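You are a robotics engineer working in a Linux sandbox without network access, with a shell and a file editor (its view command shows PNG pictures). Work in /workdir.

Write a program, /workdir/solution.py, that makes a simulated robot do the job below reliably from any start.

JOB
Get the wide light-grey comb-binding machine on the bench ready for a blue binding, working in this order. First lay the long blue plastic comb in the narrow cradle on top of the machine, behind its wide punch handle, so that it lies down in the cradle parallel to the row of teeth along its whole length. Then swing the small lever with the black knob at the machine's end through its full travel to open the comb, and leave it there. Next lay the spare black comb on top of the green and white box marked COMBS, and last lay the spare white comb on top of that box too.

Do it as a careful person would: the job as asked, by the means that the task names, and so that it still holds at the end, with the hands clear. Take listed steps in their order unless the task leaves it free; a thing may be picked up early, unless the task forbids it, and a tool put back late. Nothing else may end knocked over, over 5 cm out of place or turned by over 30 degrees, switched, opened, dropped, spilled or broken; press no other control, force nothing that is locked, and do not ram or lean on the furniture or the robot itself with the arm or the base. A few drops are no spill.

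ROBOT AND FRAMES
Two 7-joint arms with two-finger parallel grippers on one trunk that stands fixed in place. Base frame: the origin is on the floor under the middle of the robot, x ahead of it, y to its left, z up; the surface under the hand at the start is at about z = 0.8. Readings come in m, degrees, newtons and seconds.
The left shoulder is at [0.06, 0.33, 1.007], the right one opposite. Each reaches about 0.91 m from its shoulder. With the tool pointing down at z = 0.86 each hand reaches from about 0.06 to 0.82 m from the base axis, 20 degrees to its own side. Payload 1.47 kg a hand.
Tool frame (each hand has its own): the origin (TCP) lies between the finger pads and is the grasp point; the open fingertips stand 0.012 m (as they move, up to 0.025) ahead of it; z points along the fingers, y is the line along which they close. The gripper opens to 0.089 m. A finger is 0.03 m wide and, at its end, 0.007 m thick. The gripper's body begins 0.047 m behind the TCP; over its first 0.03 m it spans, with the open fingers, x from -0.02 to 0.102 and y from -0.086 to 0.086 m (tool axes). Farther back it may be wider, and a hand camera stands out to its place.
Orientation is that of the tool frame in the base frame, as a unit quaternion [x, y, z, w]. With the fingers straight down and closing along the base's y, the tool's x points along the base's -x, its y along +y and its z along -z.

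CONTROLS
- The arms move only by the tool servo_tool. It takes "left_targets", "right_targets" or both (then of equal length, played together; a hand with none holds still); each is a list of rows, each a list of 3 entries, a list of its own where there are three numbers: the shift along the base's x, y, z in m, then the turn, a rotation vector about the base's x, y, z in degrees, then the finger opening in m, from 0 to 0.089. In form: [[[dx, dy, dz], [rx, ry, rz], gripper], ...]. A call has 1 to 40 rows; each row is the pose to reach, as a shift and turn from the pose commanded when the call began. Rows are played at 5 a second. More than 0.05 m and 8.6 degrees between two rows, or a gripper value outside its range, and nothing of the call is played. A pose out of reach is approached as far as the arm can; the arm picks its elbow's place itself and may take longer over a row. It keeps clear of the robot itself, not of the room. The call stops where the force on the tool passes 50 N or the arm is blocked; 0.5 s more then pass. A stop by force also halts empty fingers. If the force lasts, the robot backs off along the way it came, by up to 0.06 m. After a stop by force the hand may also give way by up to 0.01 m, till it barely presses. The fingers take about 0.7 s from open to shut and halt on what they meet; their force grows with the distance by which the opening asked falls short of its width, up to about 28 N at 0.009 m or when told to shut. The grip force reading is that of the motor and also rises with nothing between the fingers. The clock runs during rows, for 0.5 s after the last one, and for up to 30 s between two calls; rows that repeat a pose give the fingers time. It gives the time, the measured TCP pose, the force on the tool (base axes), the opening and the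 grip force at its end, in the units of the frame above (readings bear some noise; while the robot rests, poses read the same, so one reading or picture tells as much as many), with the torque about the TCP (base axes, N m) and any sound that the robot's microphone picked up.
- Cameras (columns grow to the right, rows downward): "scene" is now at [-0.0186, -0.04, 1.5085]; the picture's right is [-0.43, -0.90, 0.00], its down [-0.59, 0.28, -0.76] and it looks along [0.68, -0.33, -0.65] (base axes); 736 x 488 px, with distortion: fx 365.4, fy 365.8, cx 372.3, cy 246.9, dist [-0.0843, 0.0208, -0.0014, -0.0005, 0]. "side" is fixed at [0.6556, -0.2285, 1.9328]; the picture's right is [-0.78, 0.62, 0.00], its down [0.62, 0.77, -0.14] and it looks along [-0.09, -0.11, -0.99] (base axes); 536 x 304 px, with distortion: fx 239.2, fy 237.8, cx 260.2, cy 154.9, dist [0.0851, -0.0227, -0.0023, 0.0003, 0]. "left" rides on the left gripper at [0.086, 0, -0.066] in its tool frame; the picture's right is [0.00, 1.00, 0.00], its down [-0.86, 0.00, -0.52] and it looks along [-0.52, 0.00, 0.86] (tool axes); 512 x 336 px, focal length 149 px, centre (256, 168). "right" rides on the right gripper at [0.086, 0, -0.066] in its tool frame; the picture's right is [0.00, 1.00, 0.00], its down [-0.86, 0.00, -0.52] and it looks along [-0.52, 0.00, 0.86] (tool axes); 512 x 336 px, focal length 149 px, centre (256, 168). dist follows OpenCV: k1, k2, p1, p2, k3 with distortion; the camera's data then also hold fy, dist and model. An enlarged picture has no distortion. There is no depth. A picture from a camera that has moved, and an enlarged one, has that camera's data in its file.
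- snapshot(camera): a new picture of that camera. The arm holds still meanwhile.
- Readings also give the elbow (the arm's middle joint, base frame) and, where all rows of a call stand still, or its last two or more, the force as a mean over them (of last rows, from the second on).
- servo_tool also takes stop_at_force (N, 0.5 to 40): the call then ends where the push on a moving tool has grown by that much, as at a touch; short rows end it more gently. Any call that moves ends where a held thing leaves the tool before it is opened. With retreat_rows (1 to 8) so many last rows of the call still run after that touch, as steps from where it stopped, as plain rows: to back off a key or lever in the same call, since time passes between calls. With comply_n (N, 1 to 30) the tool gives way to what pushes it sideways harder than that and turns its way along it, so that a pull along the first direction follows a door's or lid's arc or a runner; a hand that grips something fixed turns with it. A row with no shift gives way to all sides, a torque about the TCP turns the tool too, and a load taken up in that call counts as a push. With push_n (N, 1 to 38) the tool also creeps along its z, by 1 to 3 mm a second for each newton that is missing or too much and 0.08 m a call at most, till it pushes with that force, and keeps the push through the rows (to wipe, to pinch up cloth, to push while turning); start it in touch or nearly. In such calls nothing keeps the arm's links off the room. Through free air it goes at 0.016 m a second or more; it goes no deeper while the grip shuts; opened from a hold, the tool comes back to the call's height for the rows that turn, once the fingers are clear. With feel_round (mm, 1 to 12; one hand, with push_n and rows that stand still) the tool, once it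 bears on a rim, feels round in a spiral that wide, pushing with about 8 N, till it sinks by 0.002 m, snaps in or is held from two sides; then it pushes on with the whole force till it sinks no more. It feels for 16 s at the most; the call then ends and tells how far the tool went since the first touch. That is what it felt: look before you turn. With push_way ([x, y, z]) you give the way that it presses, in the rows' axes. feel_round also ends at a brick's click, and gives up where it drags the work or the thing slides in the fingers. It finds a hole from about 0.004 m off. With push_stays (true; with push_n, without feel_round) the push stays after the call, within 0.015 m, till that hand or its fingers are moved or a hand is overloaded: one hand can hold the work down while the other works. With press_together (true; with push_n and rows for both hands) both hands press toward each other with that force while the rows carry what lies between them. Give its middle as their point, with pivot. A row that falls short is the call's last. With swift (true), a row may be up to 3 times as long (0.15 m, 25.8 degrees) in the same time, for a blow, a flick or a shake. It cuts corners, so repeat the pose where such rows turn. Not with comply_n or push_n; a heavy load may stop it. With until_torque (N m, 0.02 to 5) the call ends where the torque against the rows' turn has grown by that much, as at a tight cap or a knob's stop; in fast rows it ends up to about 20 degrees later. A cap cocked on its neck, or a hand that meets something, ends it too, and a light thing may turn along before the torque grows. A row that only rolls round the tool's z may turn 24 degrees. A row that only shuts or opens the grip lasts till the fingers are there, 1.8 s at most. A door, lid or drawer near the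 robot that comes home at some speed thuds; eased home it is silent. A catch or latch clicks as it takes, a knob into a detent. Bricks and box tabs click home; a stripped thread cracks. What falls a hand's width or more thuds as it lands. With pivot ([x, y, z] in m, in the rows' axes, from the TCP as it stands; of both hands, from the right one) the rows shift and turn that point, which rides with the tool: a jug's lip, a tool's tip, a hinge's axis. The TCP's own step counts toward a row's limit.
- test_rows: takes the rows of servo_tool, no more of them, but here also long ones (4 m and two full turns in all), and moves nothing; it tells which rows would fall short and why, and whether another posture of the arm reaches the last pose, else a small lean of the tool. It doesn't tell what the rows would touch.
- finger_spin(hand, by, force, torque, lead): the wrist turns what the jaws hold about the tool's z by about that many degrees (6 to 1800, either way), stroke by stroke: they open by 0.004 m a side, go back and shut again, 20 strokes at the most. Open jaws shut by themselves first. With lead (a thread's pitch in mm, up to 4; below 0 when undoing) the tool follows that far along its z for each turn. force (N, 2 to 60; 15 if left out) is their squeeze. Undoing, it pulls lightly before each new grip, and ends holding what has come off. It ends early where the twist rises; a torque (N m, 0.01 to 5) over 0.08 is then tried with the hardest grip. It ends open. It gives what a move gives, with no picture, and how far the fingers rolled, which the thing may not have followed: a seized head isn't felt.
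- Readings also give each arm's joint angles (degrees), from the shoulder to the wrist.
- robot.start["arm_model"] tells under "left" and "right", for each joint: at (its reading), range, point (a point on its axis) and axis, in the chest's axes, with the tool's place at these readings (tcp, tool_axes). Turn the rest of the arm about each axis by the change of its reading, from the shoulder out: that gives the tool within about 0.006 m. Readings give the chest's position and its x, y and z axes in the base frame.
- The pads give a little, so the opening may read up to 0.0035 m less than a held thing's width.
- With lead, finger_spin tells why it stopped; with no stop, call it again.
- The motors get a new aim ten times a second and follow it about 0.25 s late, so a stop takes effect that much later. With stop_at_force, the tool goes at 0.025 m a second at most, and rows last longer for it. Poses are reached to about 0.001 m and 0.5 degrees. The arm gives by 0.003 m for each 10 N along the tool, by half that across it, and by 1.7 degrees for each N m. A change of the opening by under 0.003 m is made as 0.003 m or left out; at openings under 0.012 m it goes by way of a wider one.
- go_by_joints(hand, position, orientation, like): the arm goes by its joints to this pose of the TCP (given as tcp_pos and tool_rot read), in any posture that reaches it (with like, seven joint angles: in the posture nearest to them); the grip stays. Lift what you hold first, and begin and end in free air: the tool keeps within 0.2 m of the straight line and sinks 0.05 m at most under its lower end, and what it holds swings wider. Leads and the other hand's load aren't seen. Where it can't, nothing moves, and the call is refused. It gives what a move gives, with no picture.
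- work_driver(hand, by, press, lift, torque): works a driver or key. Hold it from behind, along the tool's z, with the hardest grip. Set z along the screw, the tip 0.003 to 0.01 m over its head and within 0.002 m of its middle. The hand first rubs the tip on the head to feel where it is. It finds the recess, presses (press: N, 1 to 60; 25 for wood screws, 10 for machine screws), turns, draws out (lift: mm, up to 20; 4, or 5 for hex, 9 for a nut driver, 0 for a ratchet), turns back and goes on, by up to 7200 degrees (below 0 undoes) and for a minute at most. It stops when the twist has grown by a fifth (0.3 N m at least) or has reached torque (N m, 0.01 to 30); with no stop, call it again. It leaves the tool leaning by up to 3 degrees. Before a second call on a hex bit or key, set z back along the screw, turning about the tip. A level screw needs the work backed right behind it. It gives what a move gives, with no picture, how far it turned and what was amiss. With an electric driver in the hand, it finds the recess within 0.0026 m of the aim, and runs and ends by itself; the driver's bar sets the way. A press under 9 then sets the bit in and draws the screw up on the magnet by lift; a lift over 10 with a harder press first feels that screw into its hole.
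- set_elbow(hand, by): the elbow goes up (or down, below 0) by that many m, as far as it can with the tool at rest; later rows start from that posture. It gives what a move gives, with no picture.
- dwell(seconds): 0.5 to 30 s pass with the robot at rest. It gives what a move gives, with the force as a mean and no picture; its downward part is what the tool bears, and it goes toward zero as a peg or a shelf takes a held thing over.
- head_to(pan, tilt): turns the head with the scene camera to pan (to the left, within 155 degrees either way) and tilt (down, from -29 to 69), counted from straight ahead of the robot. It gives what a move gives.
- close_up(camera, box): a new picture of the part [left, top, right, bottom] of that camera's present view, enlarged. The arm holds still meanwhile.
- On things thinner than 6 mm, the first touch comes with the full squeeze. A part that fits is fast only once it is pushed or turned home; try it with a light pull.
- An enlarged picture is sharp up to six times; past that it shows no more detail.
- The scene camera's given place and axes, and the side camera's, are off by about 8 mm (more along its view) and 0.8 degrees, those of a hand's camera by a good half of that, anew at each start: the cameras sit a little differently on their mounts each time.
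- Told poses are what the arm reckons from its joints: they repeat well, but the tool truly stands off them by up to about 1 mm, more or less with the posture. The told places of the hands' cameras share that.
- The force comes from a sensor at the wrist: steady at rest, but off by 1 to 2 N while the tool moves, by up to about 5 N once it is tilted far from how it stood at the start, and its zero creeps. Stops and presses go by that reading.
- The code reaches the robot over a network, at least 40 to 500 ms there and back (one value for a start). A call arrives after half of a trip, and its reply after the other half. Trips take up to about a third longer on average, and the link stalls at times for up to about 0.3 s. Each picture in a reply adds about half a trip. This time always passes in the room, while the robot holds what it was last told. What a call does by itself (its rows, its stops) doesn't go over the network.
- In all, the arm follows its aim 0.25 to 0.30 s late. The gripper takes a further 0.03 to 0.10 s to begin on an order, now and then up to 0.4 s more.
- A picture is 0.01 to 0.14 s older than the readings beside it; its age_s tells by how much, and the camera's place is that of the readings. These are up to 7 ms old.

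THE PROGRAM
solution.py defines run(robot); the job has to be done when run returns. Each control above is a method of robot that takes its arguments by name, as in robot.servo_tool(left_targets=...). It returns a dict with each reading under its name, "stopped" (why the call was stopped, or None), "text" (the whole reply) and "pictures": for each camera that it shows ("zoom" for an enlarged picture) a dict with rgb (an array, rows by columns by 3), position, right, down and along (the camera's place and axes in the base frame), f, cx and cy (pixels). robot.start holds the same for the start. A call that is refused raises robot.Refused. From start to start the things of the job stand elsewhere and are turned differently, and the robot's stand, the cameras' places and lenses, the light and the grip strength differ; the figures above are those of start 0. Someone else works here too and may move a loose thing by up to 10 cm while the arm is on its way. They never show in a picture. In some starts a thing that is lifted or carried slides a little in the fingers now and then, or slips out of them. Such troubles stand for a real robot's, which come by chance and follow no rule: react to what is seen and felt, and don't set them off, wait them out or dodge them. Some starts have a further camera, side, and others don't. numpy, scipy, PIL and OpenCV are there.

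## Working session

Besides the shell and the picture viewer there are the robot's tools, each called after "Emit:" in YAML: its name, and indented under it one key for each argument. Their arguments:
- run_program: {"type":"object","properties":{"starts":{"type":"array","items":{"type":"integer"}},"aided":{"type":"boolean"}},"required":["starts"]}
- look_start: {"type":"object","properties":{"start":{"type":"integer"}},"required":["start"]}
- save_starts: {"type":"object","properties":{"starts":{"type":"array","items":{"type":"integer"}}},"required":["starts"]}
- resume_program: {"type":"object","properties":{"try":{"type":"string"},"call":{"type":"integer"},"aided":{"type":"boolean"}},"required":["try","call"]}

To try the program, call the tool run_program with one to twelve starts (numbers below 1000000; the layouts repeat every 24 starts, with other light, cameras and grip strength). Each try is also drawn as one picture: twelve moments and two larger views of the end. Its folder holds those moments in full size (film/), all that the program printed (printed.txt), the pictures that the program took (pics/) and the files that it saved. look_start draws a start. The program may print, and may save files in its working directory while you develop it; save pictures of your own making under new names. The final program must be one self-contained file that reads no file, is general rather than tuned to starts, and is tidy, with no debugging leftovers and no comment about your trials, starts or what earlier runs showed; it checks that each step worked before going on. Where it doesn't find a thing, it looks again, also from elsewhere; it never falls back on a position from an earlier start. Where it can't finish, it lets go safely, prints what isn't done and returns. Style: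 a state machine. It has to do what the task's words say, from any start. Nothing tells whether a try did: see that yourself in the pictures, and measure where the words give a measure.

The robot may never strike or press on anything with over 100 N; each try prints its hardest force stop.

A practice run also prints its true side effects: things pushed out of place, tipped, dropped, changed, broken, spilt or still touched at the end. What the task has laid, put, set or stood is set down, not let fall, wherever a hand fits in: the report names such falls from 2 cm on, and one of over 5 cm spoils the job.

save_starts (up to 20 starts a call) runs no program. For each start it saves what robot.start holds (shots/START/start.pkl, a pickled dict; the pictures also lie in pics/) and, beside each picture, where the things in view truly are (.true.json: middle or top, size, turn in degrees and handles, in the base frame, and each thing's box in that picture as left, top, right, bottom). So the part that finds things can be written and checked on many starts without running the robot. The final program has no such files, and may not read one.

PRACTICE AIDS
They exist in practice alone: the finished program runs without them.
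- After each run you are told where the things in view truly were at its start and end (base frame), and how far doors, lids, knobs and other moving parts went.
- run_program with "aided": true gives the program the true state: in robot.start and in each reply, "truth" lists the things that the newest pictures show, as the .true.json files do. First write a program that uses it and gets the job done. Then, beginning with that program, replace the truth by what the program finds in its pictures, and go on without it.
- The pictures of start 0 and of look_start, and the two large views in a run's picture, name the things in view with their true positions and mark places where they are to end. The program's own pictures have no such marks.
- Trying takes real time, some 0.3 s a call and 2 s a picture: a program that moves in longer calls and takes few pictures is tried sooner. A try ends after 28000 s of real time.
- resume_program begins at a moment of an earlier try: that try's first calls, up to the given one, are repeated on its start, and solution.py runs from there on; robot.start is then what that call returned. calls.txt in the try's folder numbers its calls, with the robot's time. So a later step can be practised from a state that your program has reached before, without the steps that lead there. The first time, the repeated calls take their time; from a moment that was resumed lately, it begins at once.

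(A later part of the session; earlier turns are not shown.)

```bash
cd /workdir && ls && wc -l src/*.py && cat mk_dev.sh && cat src/a_core.py src/b_plan.py
```

```text
ba.py
base.py
caps.txt
dv.py
ed.py
joint.py
k0.py
kin.py
lay.py
lg.sh
looks.py
meas.py
mk_aided.sh
mk_dev.sh
mont.py
mount2.pkl
mounts.pkl
ov.py
par.sh
pics
rect.py
runs
shots
solution.py
src
src_aided
start0
stat1.py
stat2.py
strips.py
t_bind.py
t_box.py
t_cal.py
t_comb.py
t_lev.py
t_near.py
t_start.py
t_start2.py
tab.py
tplan.py
v
  276 src/a_core.py
  302 src/b_plan.py
  100 src/c_rig.py
  355 src/d_find.py
  122 src/d_see.py
   62 src/dev_truth.py
   21 src/dev_util.py
  106 src/dev_wrap.py
  433 src/e_job.py
   44 src/exp1.py
   23 src/exp2.py
 1844 total
cat src/a_core.py src/b_plan.py src/c_rig.py src/d_see.py src/d_find.py src/e_job.py src/dev_wrap.py > solution.py
for x in "$@"; do echo "$x" >> solution.py; done
python3 -c "import solution"
import collections
import copy
import itertools

import cv2
import numpy as np
from scipy import ndimage, optimize
from scipy.sparse import csgraph
from scipy.spatial.transform import Rotation

HANDS = ("left", "right")
X, Y, Z = np.eye(3)
BENCH_Z = 0.8
FULL_OPENING, FINGER_WIDTH, FINGER_THICKNESS = 0.089, 0.032, 0.007
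HAND_CAMERA = np.array([0.086, 0, -0.066])

# Sizes of the things of the job, in metres.
COMB_LENGTH, COMB_RADIUS, RING_PITCH = 0.276, 0.006, 0.0143
BOX_SIZE = np.array([0.29, 0.12, 0.06])
BOX = np.array([-BOX_SIZE / 2, BOX_SIZE / 2])

# The binder's own frame lies on the bench under the middle of the cradle,
# with x towards the binder's back and y along the cradle.
BENCH_FRONT = -0.39
TRAY_Z, DECK_Z, RAIL_Z = 0.02, 0.075, 0.092
TRAY = np.array([[-0.26, -0.18, 0], [0.03, 0.18, TRAY_Z]])
DECK = np.array([[-0.14, -0.18, 0], [0.03, 0.18, DECK_Z]])
FRONT_RAIL = np.array([[-0.012, -0.15, 0], [-0.008, 0.15, RAIL_Z]])
BACK_RAIL = np.array([[0.008, -0.145, 0], [0.012, 0.145, 0.087]])
PUNCH_GRIP = np.array([[-0.192, -0.1, 0.258], [-0.192, 0.1, 0.258]])
PUNCH_BOW = np.array([[-0.075, -0.16, 0.091], [-0.192, -0.15, 0.258],
                      [-0.192, 0.15, 0.258], [-0.075, 0.16, 0.091]])
LEVER_PIVOT = np.array([-0.01, -0.188, 0.05])
LEVER_TRAVEL = np.radians(70)
KNOB_FROM, KNOB_TO, KNOB_RADIUS = 0.08, 0.115, 0.011

# Capsules round the right arm held straight up: link, two ends from the shoulder, radius.
LINK_CAPSULES = [
    (0, (0, 0, -0.26), (0, 0, 0), 0.052), (0, (0, -0.02, 0), (0, 0.03, 0), 0.052),
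    (1, (0, 0.065, 0), (0, 0.06, 0.08), 0.05), (1, (0, 0.06, 0.08), (0, 0, 0.17), 0.048),
    (2, (0, 0, 0.19), (0.052, 0, 0.293), 0.05), (2, (0.052, -0.07, 0.293), (0.052, 0.02, 0.293), 0.048),
    (3, (0.052, -0.07, 0.293), (-0.025, -0.06, 0.37), 0.042), (3, (-0.025, 0, 0.38), (-0.025, 0, 0.49), 0.046),
    (4, (-0.025, 0, 0.49), (-0.025, -0.06, 0.56), 0.035), (4, (-0.025, -0.06, 0.56), (-0.025, -0.05, 0.635), 0.036),
    (5, (-0.025, -0.045, 0.635), (-0.025, 0.015, 0.635), 0.042), (5, (-0.025, 0, 0.635), (-0.101, 0, 0.645), 0.042),
    (5, (-0.101, 0, 0.645), (-0.101, 0, 0.73), 0.041)]
LINK_MARGIN = 0.012


class Trouble(Exception):
    """A step could not be carried out."""


# ---------------------------------------------------------------- geometry

def unit(v):
    v = np.asarray(v, float)
    return v / np.linalg.norm(v, axis=-1, keepdims=True)


def turn(vector):
    """Rotation matrix of a rotation vector in radians."""
    return Rotation.from_rotvec(vector).as_matrix()


def turn_between(first, second):
    """Rotation vector, in base axes, that takes one orientation to another."""
    return Rotation.from_matrix(second @ np.swapaxes(first, -1, -2)).as_rotvec()


def pose(position=(0, 0, 0), axes=np.eye(3)):
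    matrix = np.eye(4)
    matrix[:3, :3], matrix[:3, 3] = axes, position
    return matrix


def level_pose(position, yaw):
    return pose(position, turn(yaw * Z))


def yaw_of(frame):
    return np.arctan2(frame[1, 0], frame[0, 0])


def shifted(frames, shift):
    frames = np.array(frames)
    frames[..., :3, 3] += shift
    return frames


def place(frame, points):
    return np.asarray(points, float) @ frame[:3, :3].T + frame[:3, 3]


def local(frame, points):
    return (np.asarray(points, float) - frame[:3, 3]) @ frame[:3, :3]


def lying_pose(middle, direction):
    """Frame of a long thing: x along it and y level."""
    along = unit(direction)
    across = unit(np.cross(Z, along))
    return pose(middle, np.column_stack([along, across, np.cross(along, across)]))


def comb_points(comb, count=2):
    return place(comb, np.outer(np.linspace(-0.5, 0.5, count), COMB_LENGTH * X))


def comb_spheres(comb, radius=COMB_RADIUS):
    return np.column_stack([comb_points(comb, 21), np.full(21, radius)])


def facing(frame, like):
    """The frame of a thing with two like ends, turned end for end where that is nearer to another frame."""
    return frame if frame[:3, 0] @ like[:3, 0] >= 0 else frame @ level_pose((0, 0, 0), np.pi)


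def apart(first, second):
    """How far the ends of a long thing lie from each other in two poses."""
    return np.linalg.norm(comb_points(facing(first, second)) - comb_points(second), axis=1).max()


def lever_axis(angle):
    return np.array([-np.sin(angle), 0, np.cos(angle)])


def lever_point(angle, radius):
    return LEVER_PIVOT + radius * lever_axis(angle)


class Block:
    """An obstacle: a box between two corners in some frame."""

    def __init__(self, frame, corners):
        self.frame = frame
        self.middle, self.half = np.mean(corners, 0), np.ptp(corners, axis=0) / 2

    def distance(self, points):
        out = np.abs(local(self.frame, points) - self.middle) - self.half
        return np.linalg.norm(np.maximum(out, 0), axis=-1) + np.minimum(out.max(-1), 0)


class Rod:
    """An obstacle: a capsule between two points."""

    def __init__(self, ends, radius):
        self.start, self.span, self.radius = np.array(ends[0]), np.subtract(ends[1], ends[0]), radius

    def distance(self, points):
        out = points - self.start
        part = np.clip(out @ self.span / (self.span @ self.span), 0, 1)
        return np.linalg.norm(out - part[..., None] * self.span, axis=-1) - self.radius


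# ---------------------------------------------------------------- the robot's shape and reach

def fingertip(opening):
    """How far the fingertips stand ahead of the TCP; the fingers swing on a linkage."""
    return np.sqrt(0.055 ** 2 - (opening / 2 - 0.009) ** 2) - 0.03


def finger_spheres(opening):
    """Spheres (x, y, z, radius) that fill both fingers, in the tool frame."""
    face, tip = opening / 2, fingertip(opening)
    knuckle = turn(-np.arcsin((face - 0.009) / 0.055) * X) @ [0, 0.019, 0.043] + [0, 0.035, -0.091]
    one = [(x, face + 0.0035, tip - back, 0.0035) for x in (-0.0125, 0, 0.0125) for back in (0.0035, 0.02, 0.037)]
    one += [(0, face + 0.0075, tip - back, 0.007) for back in (0.018, 0.028, 0.038)]
    one += [(0, face + out, tip - back, 0.009) for out, back in ((0.011, 0.046), (0.018, 0.054), (0.026, 0.061))]
    one += [(*knuckle, 0.009)]
    return np.vstack([one, np.multiply(one, [1, -1, 1, 1])])


def hand_spheres(opening, held=None):
    """Spheres round the gripper, its camera and a held comb (given by its pose in the tool frame)."""
    body = [(x, y, -0.062, 0.02) for x in (-0.011, 0.011) for y in (-0.036, 0, 0.036)]
    body += [(0, y, z, 0.043) for y in (-0.016, 0.016) for z in (-0.1, -0.135)]
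    body += [(0.086, 0, -0.076, 0.028), (0.055, 0, -0.105, 0.018)]
    parts = [finger_spheres(opening), body]
    if held is not None:
        parts.append(comb_spheres(held))
    return np.vstack(parts)


class Arm:
    """Kinematics of one arm. Postures are rows of seven angles in radians."""

    def __init__(self, start, hand):
        model = start["arm_model"][hand]
        frame = pose(start["chest position"], np.transpose(start["chest axes"]))
        points, axes = [], []
        for point, axis, angle in zip(np.array(model["point"]), unit(model["axis"]), np.radians(model["at"])):
            points.append(place(frame, point))
            axes.append(frame[:3, :3] @ axis)
            back = turn(-angle * axis)
            frame = frame @ pose(point - back @ point, back)
        self.points, self.axes = np.array(points), unit(axes)
        self.tool = frame @ pose(model["tcp"], Rotation.from_matrix(np.transpose(model["tool_axes"])).as_matrix())
        self.limits = np.radians(model["range"])
        self.shoulder, self.sense = self.points[0], np.sign(self.axes[0, 2])
        spheres = [(link, *(centre * [1, self.sense, 1] + self.shoulder), radius + LINK_MARGIN)
                   for link, first, last, radius in LINK_CAPSULES
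                   for centre in np.linspace(first, last, int(np.linalg.norm(np.subtract(first, last)) / 0.03) + 2)]
        self.sphere_links, self.spheres = np.array(spheres)[:, 0].astype(int), np.array(spheres)[:, 1:]

    def link_frames(self, postures):
        """Motion of each link away from the straight posture: posture, link, 4, 4."""
        postures = np.atleast_2d(postures)
        frames = np.zeros((len(postures), 7, 4, 4))
        frames[..., 3, 3] = 1
        frames[..., :3, :3] = turn((postures[..., None] * self.axes).reshape(-1, 3)).reshape(-1, 7, 3, 3)
        frames[..., :3, 3] = self.points - np.einsum("nkij,kj->nki", frames[..., :3, :3], self.points)
        for link in range(1, 7):
            frames[:, link] = frames[:, link - 1] @ frames[:, link]
        return frames

    def tool_poses(self, postures):
        return self.link_frames(postures)[:, 6] @ self.tool

    def upright_postures(self, targets, swivel=0.0):
        """Rough elbow-up postures towards tool poses, as seeds for solve."""
        wrist = targets[:, :3, 3] - 0.247 * targets[:, :3, 2] - self.shoulder
        seeds = np.tile([0, 0.3, 0, 1.5, 0, 1.3, 0], (len(targets), 1))
        seeds[:, 0], seeds[:, 2] = self.sense * np.arctan2(wrist[:, 1], wrist[:, 0]), swivel
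        wanted = np.einsum("nji,nj->ni", self.tool_poses(seeds)[:, :3, :3], targets[:, :3, 0])
        seeds[:, 6] = self.sense * np.arctan2(wanted[:, 1], wanted[:, 0])
        return seeds

    def solve(self, targets, seeds):
        """Postures for tool poses, keeping each seed's third joint, and which of them are usable."""
        postures = np.array(np.broadcast_to(seeds, (len(targets), 7)))
        free, busy = [0, 1, 3, 4, 5, 6], np.arange(len(targets))
        for _ in range(25):
            frames = self.link_frames(postures[busy])
            tools = frames[:, 6] @ self.tool
            error = np.hstack([targets[busy, :3, 3] - tools[:, :3, 3],
                               0.3 * turn_between(tools[:, :3, :3], targets[busy, :3, :3])])
            axes = np.einsum("nkij,kj->nki", frames[..., :3, :3], self.axes)
            points = np.einsum("nkij,kj->nki", frames[..., :3, :3], self.points) + frames[..., :3, 3]
            rates = np.concatenate([np.cross(axes, tools[:, None, :3, 3] - points), 0.3 * axes], 2)[:, free]
            step = np.linalg.solve(rates @ rates.transpose(0, 2, 1) + 1e-4 * np.eye(6), rates @ error[..., None])[..., 0]
            postures[busy[:, None], free] += step / np.maximum(1, np.abs(step).max(1, keepdims=True) / 0.4)
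            busy = busy[np.linalg.norm(error, axis=1) > 1e-4]
            if not len(busy):
                break
        slack = np.radians(8)
        usable = np.all((postures > self.limits[:, 0] + slack) & (postures < self.limits[:, 1] - slack), 1)
        usable &= postures[:, 3] > np.radians(28)
        usable[busy] = False
        return postures, usable

    def link_spheres(self, frames):
        moved = frames[:, self.sphere_links]
        return np.einsum("nkij,kj->nki", moved[..., :3, :3], self.spheres[:, :3]) + moved[..., :3, 3]

    def rods(self, posture, opening):
        """The arm as obstacles, for the other arm to avoid."""
        frames = self.link_frames(posture)[0]
        mirror = np.array([1, self.sense, 1])
        rods = [Rod(place(frames[link], np.array([first, last]) * mirror + self.shoulder), radius + 0.02)
                for link, first, last, radius in LINK_CAPSULES]
        tool = frames[6] @ self.tool
        return rods + [Rod(place(tool, [(0.02, 0, -0.1), (0, 0, -0.04)]), 0.08 + opening / 3)]

    def clearance(self, postures, hand, obstacles):
        """Least gap, for each posture, between the arm with these hand spheres and the obstacles or itself."""
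        frames = self.link_frames(postures)
        tools = frames[:, 6] @ self.tool
        links = self.link_spheres(frames)
        moving = self.sphere_links > 0
        centres = np.concatenate([links[:, moving], hand[:, :3] @ tools[:, :3, :3].transpose(0, 2, 1)
                                  + tools[:, None, :3, 3]], 1)
        radii = np.concatenate([self.spheres[moving, 3], hand[:, 3]])
        gaps = np.min([obstacle.distance(centres) for obstacle in obstacles], 0) - radii
        far = np.concatenate([self.sphere_links[moving] > 3, np.ones(len(hand), bool)])
        column = Rod([self.shoulder - 0.26 * Z, self.shoulder + 0.03 * Z], 0.085)
        return np.minimum(gaps.min(1), (column.distance(centres[:, far]) - radii[far]).min(1))


# ---------------------------------------------------------------- planning

DOWNWARD = np.diag([-1.0, 1.0, -1.0])
HEAD_MAST = [Rod([(-0.1, 0, 0.74), (-0.1, 0, 1.5)], 0.045), Rod([(-0.1, 0, 1.45), (-0.04, 0, 1.5)], 0.1)]
BENCH = Block(pose(), [(-3, -3, 0), (3, 3, BENCH_Z)])
LOOSE_THINGS = Block(pose(), [(-3, -3, 0), (3, 3, BENCH_Z + BOX_SIZE[2])])
JOINT_WEIGHTS = np.array([1, 1, 0.6, 0.8, 0.5, 0.5, 0.25])
TRAVEL_MARGIN = 0.012
LEAST_GAP, AMPLE_GAP = 0.002, 0.01
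HOVER = 0.07
GRIP_HEIGHT = 0.0025
SWIVELS = np.radians([0, 35, -35])
PICK_OPENING, RELEASE_OPENING = 0.026, 0.017


def between(first, last, count):
    """Poses from one to another, the first left out."""
    rotation = turn_between(first[:3, :3], last[:3, :3])
    return np.array([pose(first[:3, 3] + part * (last[:3, 3] - first[:3, 3]), turn(part * rotation) @ first[:3, :3])
                     for part in np.arange(1, count + 1) / count])


def backed_off(tools, distance):
    return shifted(tools, -distance * tools[..., :3, 2])


def plan_route(arm, start, goal, hand, obstacles):
    """Postures to pass on a free way from start to goal, or None: a lazy search of a small road map."""
    nodes = [start, goal]
    moves = [(up, back) for up in (0, 0.04, 0.08, 0.13, 0.18, 0.24, 0.3) for back in (-0.08, 0, 0.08, 0.16)]
    for end in (start, goal, (start + goal) / 2):
        tool = arm.tool_poses(end)[0]
        outward = unit((tool[:3, 3] - arm.shoulder) * [1, 1, 0])
        targets = np.array([shifted(tool, up * Z - back * outward) for up, back in moves])
        postures, usable = arm.solve(targets, end)
        nodes += list(postures[usable])
    for first, last in itertools.product((start, goal), repeat=2):
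        nodes += [np.array([first[0], lean, 0, bend, 0, np.pi - lean - bend, last[6]])
                  for lean, bend in ((-0.3, 1.55), (0.1, 1.1))]
    nodes = np.array(nodes)
    gaps = arm.clearance(nodes, hand, obstacles)
    keep = gaps > TRAVEL_MARGIN
    keep[:2] = True
    nodes, needed = nodes[keep], np.minimum(gaps[keep] - 0.002, TRAVEL_MARGIN)
    costs = np.linalg.norm((nodes[:, None] - nodes) * JOINT_WEIGHTS, axis=2) + 0.15
    free = set()
    for _ in range(1500):
        previous = csgraph.dijkstra(costs, indices=1, return_predecessors=True)[1]
        if previous[0] < 0:
            break
        way = [0]
        while way[-1] != 1:
            way.append(previous[way[-1]])
        for i, j in zip(way, way[1:]):
            if (i, j) not in free:
                count = int(np.abs((nodes[i] - nodes[j]) * JOINT_WEIGHTS).sum() / 0.025) + 3
                along = arm.clearance(np.linspace(nodes[i], nodes[j], count), hand, obstacles)
                if along.min() < min(needed[i], needed[j]):
                    costs[i, j] = costs[j, i] = 0
                    break
                free.add((i, j))
        else:
            return nodes[way[1:]]
    return None


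def reach_along(arm, paths, hand, obstacles, swivels=(0.0,), ends_resting=False):
    """For tool paths (path, step, 4, 4): the best posture at each one's start, and its least clearance.

    A path that ends resting on something only has to be free of it at its last step.
    """
    best_gaps, best = np.full(len(paths), -np.inf), np.zeros((len(paths), 7))
    for swivel in swivels:
        index = np.flatnonzero(best_gaps < AMPLE_GAP / 2)
        starts, gaps = np.zeros((len(paths), 7)), np.full(len(paths), np.inf)
        for step in range(paths.shape[1]):
            if len(index):
                seeds = postures if step else arm.upright_postures(paths[index, 0], swivel)
                postures, usable = arm.solve(paths[index, step], seeds)
                index, postures = index[usable], postures[usable]
            if len(index):
                found = arm.clearance(postures, hand, obstacles)
                if step == 0:
                    starts[index] = postures
                if ends_resting and step == paths.shape[1] - 1:
                    found[found > -0.0002] = np.inf
                gaps[index] = np.minimum(gaps[index], found)
        better = index[gaps[index] > best_gaps[index]]
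        best_gaps[better], best[better] = gaps[better], starts[better]
    return best, best_gaps


def cramp(gaps):
    """Cost of a clearance: none when it is ample, endless when there is none."""
    return np.where(gaps > 0, 2 * np.clip(1 - gaps / AMPLE_GAP, 0, 1), np.inf)


def pick_path(tool):
    return np.array([backed_off(tool, distance) for distance in (HOVER, 0.04, 0.01, 0)])


def lay_path(tool):
    return np.array([shifted(tool, height * Z) for height in (HOVER, 0.012, 0.002)])


def comb_grip(flip, along, pitch):
    """Tool pose in a comb's frame, with the lowest corner of the fingers just over what the comb lies on."""
    axes = turn(pitch * Y) @ turn(flip * np.pi * Z) @ DOWNWARD
    depth = (COMB_RADIUS - GRIP_HEIGHT - FINGER_WIDTH / 2 * abs(np.sin(pitch))) / np.cos(pitch)
    return pose(along * X + (depth - fingertip(2 * COMB_RADIUS)) * axes[:, 2], axes)


def comb_press(flip, along, pitch, lean):
    """Tool pose in a comb's frame, with the lowest corner of the shut fingers on the comb's top."""
    axes = turn(lean * X) @ turn(pitch * Y) @ turn(flip * np.pi * Z) @ DOWNWARD
    corner = [-FINGER_WIDTH / 2, -FINGER_THICKNESS, 0] * np.sign(axes[2].round(3)) + fingertip(0) * Z
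    return pose(along * X + COMB_RADIUS * Z - axes @ corner, axes)


def lever_tool(binder, angle, lean, slant, flip=False):
    """Tool pose that forks the knob from the binder's side, with the lever at this angle."""
    ahead = turn(slant * Y) @ [0, np.sin(lean), -np.cos(lean)]
    closing = unit(np.cross(ahead, lever_axis(angle))) * (-1 if flip else 1)
    tips = lever_point(angle, (KNOB_FROM + KNOB_TO) / 2) + 0.005 * ahead
    return binder @ pose(tips - fingertip(0.03) * ahead, np.column_stack([np.cross(closing, ahead), closing, ahead]))


class Bench:
    """What is known of the things on the bench: the binder, its lever's angle, the box and the combs."""

    def __init__(self):
        self.binder, self.lever, self.loose = None, 0.0, {}

    def oddness(self, comb):
        """How unlikely it is that a comb rests like this: 0 if it lies flat on the bench, binder or box."""
        tops = [BENCH, Block(self.binder, TRAY), Block(self.binder, DECK)]
        if "box" in self.loose:
            tops.append(Block(self.loose["box"], BOX))
        gaps = np.min([top.distance(comb_points(comb, 21)) for top in tops], 0) - COMB_RADIUS
        if gaps.min() < -0.012:
            return 0.3
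        return 0 if np.sum(np.abs(gaps) < 0.001) > 10 else 0.12

    def obstacles(self, without=()):
        """All that an arm must keep off. The bench's far side and the binder's right count as cluttered."""
        things = {"bench": [BENCH]}
        if self.binder is not None:
            binder = self.binder
            things["binder"] = [Block(binder, TRAY), Block(binder, DECK), Rod(place(binder, PUNCH_GRIP), 0.01),
                                Rod(place(binder, PUNCH_BOW[[0, 3]]), 0.005),
                                Block(binder, [(-0.095, -0.04, 0), (-0.055, 0.04, 0.1)])]
            things["binder"] += [Rod(place(binder, PUNCH_BOW[i:i + 2]), 0.006) for i in range(3)]
            things["cradle"] = [Block(binder, FRONT_RAIL), Block(binder, BACK_RAIL)]
            things["lever"] = [Rod(place(binder, [LEVER_PIVOT, lever_point(self.lever, KNOB_TO)]), KNOB_RADIUS)]
            things["clutter"] = [Block(binder, [(0.1, -2, 0), (1, 2, 0.06)]),
                                 Block(binder, [(0.09, -2, 0), (1, -0.24, 0.18)]),
                                 Block(binder, [(0.12, 0.24, 0), (1, 2, 0.21)]),
                                 Block(binder, [(-0.2, -2, 0), (1, -0.24, 0.025)]),
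                                 Block(binder, [(-0.2, -2, 0), (1, -0.4, 0.09)]),
                                 Block(binder, [(0.27, -2, 0), (1, 2, 2)])]
        for name, frame in self.loose.items():
            things[name] = [Block(frame, BOX) if name == "box" else Rod(comb_points(frame), COMB_RADIUS)]
        return HEAD_MAST + [part for name, parts in things.items() if name not in without for part in parts]


Grasp = collections.namedtuple("Grasp", "cost hand grip posture")
Laying = collections.namedtuple("Laying", "cost target tool posture")


def plan_laying(arm, held, targets, obstacles):
    """The easiest of the (cost, comb pose) targets for a comb held at this pose in the tool frame, or None."""
    ends = [(cost, target @ level_pose((0, 0, 0), flip)) for cost, target in targets for flip in (0, np.pi)]
    tools = [end @ np.linalg.inv(held) for _, end in ends]
    postures, gaps = reach_along(arm, np.array([lay_path(tool) for tool in tools]), hand_spheres(RELEASE_OPENING, held),
                                 obstacles, SWIVELS, ends_resting=True)
    costs = np.array([cost for cost, _ in ends]) + cramp(gaps) + strain(postures)
    best = np.argmin(costs)
    return Laying(costs[best], ends[best][1], tools[best], postures[best]) if np.isfinite(costs[best]) else None


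def strain(postures):
    """Cost of postures that are nearly stretched out, swivelled or near the end of the wrist's roll."""
    degrees = np.abs(np.degrees(postures))
    return np.clip(55 - degrees[:, 3], 0, None) / 25 + degrees[:, 2] / 70 + np.clip(degrees[:, 6] - 130, 0, None) / 60


def plan_grasp(arms, comb, targets, obstacles, hand_costs):
    """The easiest way to take a comb so that it can then be laid on one of the targets, or None."""
    options = list(itertools.product((0, 1), (0, 0.04, -0.04, 0.075, -0.075, 0.105, -0.105),
                                     np.radians([0, 10, -10, 20, -20, 30, -30])))
    grips = [comb_grip(*option) for option in options]
    oddness = np.array([100 * along ** 2 + 4 * abs(along) + 2.3 * abs(pitch) for _, along, pitch in options])
    paths, found, best = np.array([pick_path(comb @ grip) for grip in grips]), [], None
    for hand, hand_cost in hand_costs.items():
        postures, gaps = reach_along(arms[hand], paths, hand_spheres(PICK_OPENING), obstacles, SWIVELS, ends_resting=True)
        costs = hand_cost + oddness + cramp(gaps - LEAST_GAP) + strain(postures)
        found += [Grasp(cost, hand, grip, posture) for cost, grip, posture in zip(costs, grips, postures) if cost < np.inf]
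    for grasp in sorted(found, key=lambda grasp: grasp.cost):
        if best is not None and grasp.cost >= best.cost:
            break
        laying = plan_laying(arms[grasp.hand], np.linalg.inv(grasp.grip), targets, obstacles)
        if laying is not None and (best is None or grasp.cost + laying.cost < best.cost):
            best = grasp._replace(cost=grasp.cost + laying.cost)
    return best


def roomier_places(comb, binder, obstacles):
    """Shifts along the bench that take a comb to more room without meeting anything, the best first."""
    def room(shift):
        points = comb_points(comb, 15) + shift
        on_bench = local(binder, points)[:, 0].min() - BENCH_FRONT
        return min(on_bench, *(obstacle.distance(points).min() - COMB_RADIUS for obstacle in obstacles))

    shifts, start = [], room(0)
    for angle, length in itertools.product(np.radians(range(0, 360, 30)), (0.012, 0.02, 0.03, 0.045, 0.06, 0.08)):
        shift = length * turn(angle * Z) @ comb[:3, 0] * [1, 1, 0]
        if all(room(part * shift) > min(start - 0.001, 0.003) for part in np.linspace(0.1, 1, 10)):
            shifts.append((length / 4 - min(room(shift), 0.035), shift))
    return [shift for _, shift in sorted(shifts, key=lambda entry: entry[0])]


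def plan_drag(arms, comb, shift, obstacles, hand_costs):
    """The easiest way to draw a comb along with the shut fingers pressed on it, or None."""
    options = list(itertools.product((0, 1), (0, 0.05, -0.05, 0.1, -0.1), np.radians([0, 15, -15, 30, -30]),
                                     np.radians([0, 12, -12, 25, -25, 40, -40])))
    presses = [comb_press(*option) for option in options]
    oddness = np.array([6 * abs(along) + 4 * abs(pitch) + abs(lean) for _, along, pitch, lean in options])
    paths = np.array([[*pick_path(comb @ press), *shifted(pick_path(comb @ press), shift)[::-1]] for press in presses])
    choices = []
    for hand, hand_cost in hand_costs.items():
        postures, gaps = reach_along(arms[hand], paths, hand_spheres(0), obstacles, SWIVELS)
        costs = hand_cost + oddness + cramp(gaps - LEAST_GAP) + strain(postures)
        choices.append(Grasp(costs.min(), hand, presses[costs.argmin()], postures[costs.argmin()]))
    best = min(choices, key=lambda choice: choice.cost)
    return best if best.cost < np.inf else None


def plan_lever(arms, binder, angles, obstacles, hand_costs):
    """The easiest (hand, hold, posture) to fork the knob and take it through these angles, or None."""
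    holds = list(itertools.product(np.radians([55, 45, 65, 35]), np.radians([0, -15, 15, -30, -45]), (True, False)))
    swings = [[lever_tool(binder, angle, *hold) for angle in angles] for hold in holds]
    paths = np.array([[backed_off(swing[0], HOVER), *swing, backed_off(swing[-1], HOVER)] for swing in swings])
    oddness = np.array([abs(lean - np.radians(55)) + abs(slant) + (0 if flip else 1) for lean, slant, flip in holds])
    choices = []
    for hand, hand_cost in hand_costs.items():
        postures, gaps = reach_along(arms[hand], paths, hand_spheres(0.032), obstacles, SWIVELS)
        costs = hand_cost + oddness + cramp(gaps) + strain(postures)
        choices.append((costs.min(), hand, holds[costs.argmin()], postures[costs.argmin()]))
    best = min(choices, key=lambda choice: choice[0])
    return best[1:] if np.isfinite(best[0]) else None


def cradle_targets(binder):
    """The comb is let go with the fingertips on the cradle's rail, which is higher than its floor."""
    return [(0.0, binder @ lying_pose((0, 0, RAIL_Z + COMB_RADIUS), Y))]


def box_targets(box):
    """Places side by side along the box's top."""
    return [(abs(abs(side) - 0.021) * 40, box @ pose((0, side, BOX_SIZE[2] / 2 + COMB_RADIUS)))
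            for side in (0.021, -0.021, 0.038, -0.038, 0)]


def unseen_share(tool, points, obstacles):
    """The share of some points that a hand's camera has near its picture's rim or behind something."""
    rays = local(tool, points) - HAND_CAMERA
    slopes = rays[:, :2] / rays[:, 2:]
    framed = (slopes[:, 0] < 0.2) & (slopes[:, 0] > -0.62) & (np.abs(slopes[:, 1]) < 1.1)
    sight = np.linspace(points, place(tool, HAND_CAMERA), 25)[1:]
    free = np.min([obstacle.distance(sight) for obstacle in obstacles], (0, 1)) > 0
    return 1 - np.mean(framed & free)


def vantages(points, height, yaw, outward, obstacles):
    """(cost, tool pose) for looking down at some points from about this height, leaning outward if need be."""
    options = []
    for swing, up, back, aside in itertools.product(np.radians(range(0, 360, 45)), (0, 0.05, 0.1, 0.16),
                                                    (0, 0.08, 0.16, 0.24), (0, 0.06)):
        axes = turn(np.arctan2(back, height + up) * np.cross(outward, Z)) @ turn((yaw + swing) * Z) @ DOWNWARD
        tool = pose(points.mean(0) + (height + up) * Z - back * outward - aside * axes[:, 0], axes)
        options.append((6 * up + 10 * back + 3 * aside + 5 * unseen_share(tool, points, obstacles), tool))
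    return options


def plan_vantage(arm, now, points, height, yaw, hand, obstacles):
    """(cost, posture) from which the hand's camera best looks down at some points."""
    options = vantages(points, height, yaw, unit((points.mean(0) - arm.shoulder) * [1, 1, 0]), obstacles)
    postures, gaps = reach_along(arm, np.array([[tool] for _, tool in options]), hand, obstacles, SWIVELS)
    costs = np.array([cost for cost, _ in options]) + cramp(gaps - TRAVEL_MARGIN) + strain(postures)
    costs += np.linalg.norm((postures - now) * JOINT_WEIGHTS, axis=1) / 4
    return costs.min(), postures[costs.argmin()]


def parked_posture(arm, bearing):
    """The arm drawn in high, pointing off to its own side of the given bearing."""
    outward = np.sign(arm.shoulder[1])
    swing = np.clip(np.angle(np.exp(1j * bearing)) + outward * np.radians(75), -np.radians(150), np.radians(150))
    if outward * swing < 0:
        swing = 0
    return np.array([arm.sense * swing, *np.radians([-20, 0, 95, 0, 105, 0])])
```

```bash
cd /workdir && cat src/c_rig.py src/d_see.py
```

```text
# ---------------------------------------------------------------- driving the robot

def other_hand(hand):
    return HANDS[1 - HANDS.index(hand)]


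class Rig:
    """The robot's controls together with its latest readings."""

    def __init__(self, robot):
        self.robot, self.readings = robot, dict(robot.start)
        self.arms = {hand: Arm(robot.start, hand) for hand in HANDS}
        self.opening = {hand: FULL_OPENING for hand in HANDS}

    def call(self, control, **arguments):
        """Runs a control and returns why it was stopped, or None."""
        reply = getattr(self.robot, control)(**arguments)
        self.readings.update(reply)
        return reply["stopped"]

    def tool(self, hand):
        return pose(self.readings[hand + "_tcp_pos"], Rotation.from_quat(self.readings[hand + "_tool_rot"]).as_matrix())

    def posture(self, hand):
        return np.radians(self.readings[hand + "_joint angles"])

    def width(self, hand):
        return self.readings[hand + "_grip_width"]

    def force(self, hand):
        return np.array(self.readings[hand + "_contact_force"])

    def other_arm(self, hand):
        other = other_hand(hand)
        return self.arms[other].rods(self.posture(other), self.opening[other])

    def rest(self):
        return self.call("dwell", seconds=0.5)

    def follow(self, hand, tools, **options):
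        now = self.tool(hand)
        rows = [[(tool[:3, 3] - now[:3, 3]).tolist(), np.degrees(turn_between(now[:3, :3], tool[:3, :3])).tolist(),
                 float(self.opening[hand])] for tool in tools]
        return self.call("servo_tool", **{hand + "_targets": rows}, **options)

    def slide(self, hand, target, step=0.02, **options):
        """Moves the tool along a straight line, step metres a row."""
        now = self.tool(hand)
        count = max(np.linalg.norm(target[:3, 3] - now[:3, 3]) / step,
                    np.linalg.norm(turn_between(now[:3, :3], target[:3, :3])) / np.radians(5))
        return self.follow(hand, between(now, target, int(np.clip(np.ceil(count), 1, 40))), **options)

    def settle(self, hand, target, **options):
        """Trims the tool's pose until the readings agree with the target."""
        for _ in range(3):
            stopped = self.slide(hand, target, **options) or self.rest()
            now = self.tool(hand)
            if stopped or (np.linalg.norm(now[:3, 3] - target[:3, 3]) < 0.0005 and
                           np.linalg.norm(turn_between(now[:3, :3], target[:3, :3])) < np.radians(0.2)):
                break
        return stopped

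    def feel(self, hand, target, way, beyond=0.008):
        """Creeps along a way through the target until the tool touches; returns how far short that was, or None."""
        stopped = self.settle(hand, shifted(target, -0.02 * way), stop_at_force=5)
        stopped = stopped or self.slide(hand, shifted(target, -0.005 * way), step=0.003, stop_at_force=4)
        stopped = stopped or self.slide(hand, shifted(target, beyond * way), step=0.001, stop_at_force=2.5)
        self.rest()
        return (target[:3, 3] - self.tool(hand)[:3, 3]) @ way if stopped else None

    def grip(self, hand, opening):
        self.opening[hand] = opening
        return self.follow(hand, [self.tool(hand)] * 3)

    def swing_to(self, hand, posture):
        """Goes by the joints to a posture near the present one, or row by row along the same way."""
        arm = self.arms[hand]
        tools = arm.tool_poses(np.linspace(self.posture(hand), posture, 41)[1:])
        try:
            return self.call("go_by_joints", hand=hand, position=tools[-1, :3, 3].tolist(),
                             orientation=Rotation.from_matrix(tools[-1, :3, :3]).as_quat().tolist(),
                             like=np.degrees(posture).tolist())
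        except self.robot.Refused:
            return self.follow(hand, tools)

    def travel(self, hand, goal, obstacles, held=None):
        """Takes the arm to a posture by a free way."""
        start, spheres = self.posture(hand), hand_spheres(self.opening[hand], held)
        way = plan_route(self.arms[hand], start, goal, spheres, obstacles + self.other_arm(hand))
        if way is None:
            raise Trouble(f"there is no free way for the {hand} arm")
        for first, last in zip([start, *way], way):
            pieces = int(np.abs((last - first) * np.maximum(JOINT_WEIGHTS, 0.35)).max() / 0.6) + 1
            for posture in np.linspace(first, last, pieces + 1)[1:]:
                stopped = self.swing_to(hand, posture)
                if stopped:
                    raise Trouble(f"the {hand} arm was stopped on its way: {stopped}")
        self.rest()


# ---------------------------------------------------------------- pictures

class View:
    """One picture, as logarithms of brightness, and the camera that took it. Hidden pixels are NaN."""

    def __init__(self, picture, mount=np.eye(4)):
        axes = np.column_stack([picture[name] for name in ("right", "down", "along")])
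        self.camera = pose(picture["position"], Rotation.from_matrix(axes).as_matrix()) @ mount
        self.focal = np.array([picture["f"], picture.get("fy", picture["f"])])
        self.centre = np.array([picture["cx"], picture["cy"]]) - 0.5
        self.lens = picture.get("dist")
        self.logs = np.log(np.asarray(picture["rgb"], np.float32) + 15)

    def project(self, points):
        seen = local(self.camera, points)
        flat = np.clip(seen[..., :2] / np.maximum(seen[..., 2:], 1e-3), -20, 20)
        if self.lens is not None:
            k1, k2, p1, p2 = self.lens[:4]
            square = np.minimum(np.sum(flat ** 2, -1, keepdims=True), 2.5)
            flat = flat * (1 + k1 * square + k2 * square ** 2 + 2 * (flat @ [p2, p1])[..., None]) + square * [p2, p1]
        return flat * self.focal + self.centre

    def sample(self, points):
        """Log colours at points in space."""
        pixels = self.project(points).astype(np.float32).reshape(-1, np.shape(points)[-2], 2)
        return cv2.remap(self.logs, pixels, None, cv2.INTER_LINEAR, borderValue=[np.nan] * 3).reshape(np.shape(points))

    def pixel_size(self, points):
        """Rough width, at points in space, of a pixel."""
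        return np.linalg.norm(points - self.camera[:3, 3], axis=-1) / self.focal[0]

    def without(self, parts, frame=np.eye(4)):
        """The view with some parts blanked out: each the hull of spheres (x, y, z, radius) in a frame."""
        view = copy.copy(self)
        view.logs = self.logs.copy()
        for spheres in parts:
            rims = place(frame, spheres[:, None, :3] + spheres[:, None, 3:] * SPHERE_POINTS).reshape(-1, 3)
            rims = rims[local(self.camera, rims)[:, 2] > 0.005]
            if len(rims) > 2:
                cv2.fillConvexPoly(view.logs, cv2.convexHull(self.project(rims).round().astype(np.int32)), [np.nan] * 3)
        return view


SPHERE_POINTS = unit([point for point in itertools.product((-1, 0, 1), repeat=3) if any(point)])


def seen_mean(values, axis, least=0.6):
    """Mean of what is not hidden, or NaN where less than this share is seen."""
    seen = np.isfinite(values)
    share = seen.mean(axis)
    return np.where(share >= least, np.where(seen, values, 0).mean(axis) / np.maximum(share, 1e-6), np.nan)


# ---------------------------------------------------------------- fitting line models to pictures

STEP, DARK_INSIDE, DARK_BAR, BRIGHT_BAR = range(4)
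Fit = collections.namedtuple("Fit", "frame support seen")


class Outline:
    """Straight features of a thing, in its own frame, cut into short pieces.

    A feature is (kind, one end, other end, detail); the detail is a bar's radius or a point on the dark side.
    """

    def __init__(self, features, piece):
        rows = []
        for kind, first, last, detail in features:
            cuts = np.linspace(first, last, int(np.linalg.norm(np.subtract(last, first)) / piece) + 2)
            rows += [(kind, a, b, detail if kind >= DARK_BAR else 0.0, detail if kind == DARK_INSIDE else a)
                     for a, b in zip(cuts, cuts[1:])]
        self.kinds, self.firsts, self.lasts, self.radii, self.insides = map(np.array, zip(*rows))

    def measure(self, view, frame, reach):
        """For each piece: its middle, its normal, how far along that it is seen, and how plainly (NaN if hidden)."""
        firsts, lasts = place(frame, self.firsts), place(frame, self.lasts)
        middles = (firsts + lasts) / 2
        normals = unit(np.cross(lasts - firsts, middles - view.camera[:3, 3]))
        normals *= np.where(np.sum(normals * (place(frame, self.insides) - middles), 1) > 1e-6, -1, 1)[:, None]
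        blur = np.maximum(view.pixel_size(middles), reach / 8)[:, None]
        offsets = np.linspace(-1, 1, 41) * np.maximum(reach, 2 * blur)
        spine = np.linspace(firsts, lasts, 12, axis=1)

        def profile(shift):
            return seen_mean(view.sample(spine[:, None] + ((offsets + shift)[..., None] * normals[:, None])[:, :, None]), 2)

        def rise(at):
            return (profile(at + blur / 2) + profile(at + 1.5 * blur) - profile(at - blur / 2) - profile(at - 1.5 * blur)) / 2

        outer, inner = rise(self.radii[:, None]), rise(-self.radii[:, None])
        dark = (outer - inner).mean(2) / 2
        response = np.choose(self.kinds[:, None], [np.sqrt(np.mean(outer ** 2, 2)), outer.mean(2), dark, -dark])
        hidden = np.isnan(response[:, 12:29]).any(1)
        response = np.nan_to_num(response)
        peak = np.argmax(response[:, 1:-1] * np.exp(-np.linspace(-1, 1, 39) ** 2), 1) + 1
        rows = np.arange(len(peak))
        before, top, after = (response[rows, peak + step] for step in (-1, 0, 1))
        fine = np.clip((after - before) / np.maximum(2 * (2 * top - before - after), 1e-6), -2, 2)
        plain = np.clip(top - np.quantile(response, 0.25, axis=1).clip(0), 0, None)
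        return middles, normals, offsets[rows, peak] + fine * (offsets[:, 1] - offsets[:, 0]), np.where(hidden, np.nan, plain)

    def fit(self, view, frame, reaches, freedom, pivot=None):
        """Moves the frame onto the picture. The freedom is its likely error: three shifts, then three turns."""
        pivot = frame if pivot is None else pivot
        motion, start = np.zeros(6), frame
        for reach in reaches:
            middles, normals, offsets, plain = self.measure(view, frame, reach)
            seen = np.isfinite(plain)
            trust = np.where(seen, plain ** 2 / (plain ** 2 + 0.04 ** 2), 0)
            normals_at = normals @ pivot[:3, :3]
            rates = np.hstack([normals_at, np.cross(local(pivot, middles), normals_at)]) * freedom
            wanted = offsets + rates @ motion
            for spread in (reach, reach / 2, reach / 4, reach / 6, reach / 6):
                spread = np.maximum(spread, view.pixel_size(middles))
                weights = trust / (spread ** 2 + (wanted - rates @ motion) ** 2)
                motion = np.linalg.solve((rates.T * weights) @ rates + np.eye(6), (rates.T * weights) @ wanted)
            step = motion * freedom
            frame = pivot @ pose(step[:3], turn(step[3:])) @ np.linalg.inv(pivot) @ start
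        agree = np.abs(wanted - rates @ motion) < np.maximum(reach / 3, 1.5 * view.pixel_size(middles))
        return Fit(frame, np.sum(trust * agree) / max(seen.sum(), 1), seen.mean())
```

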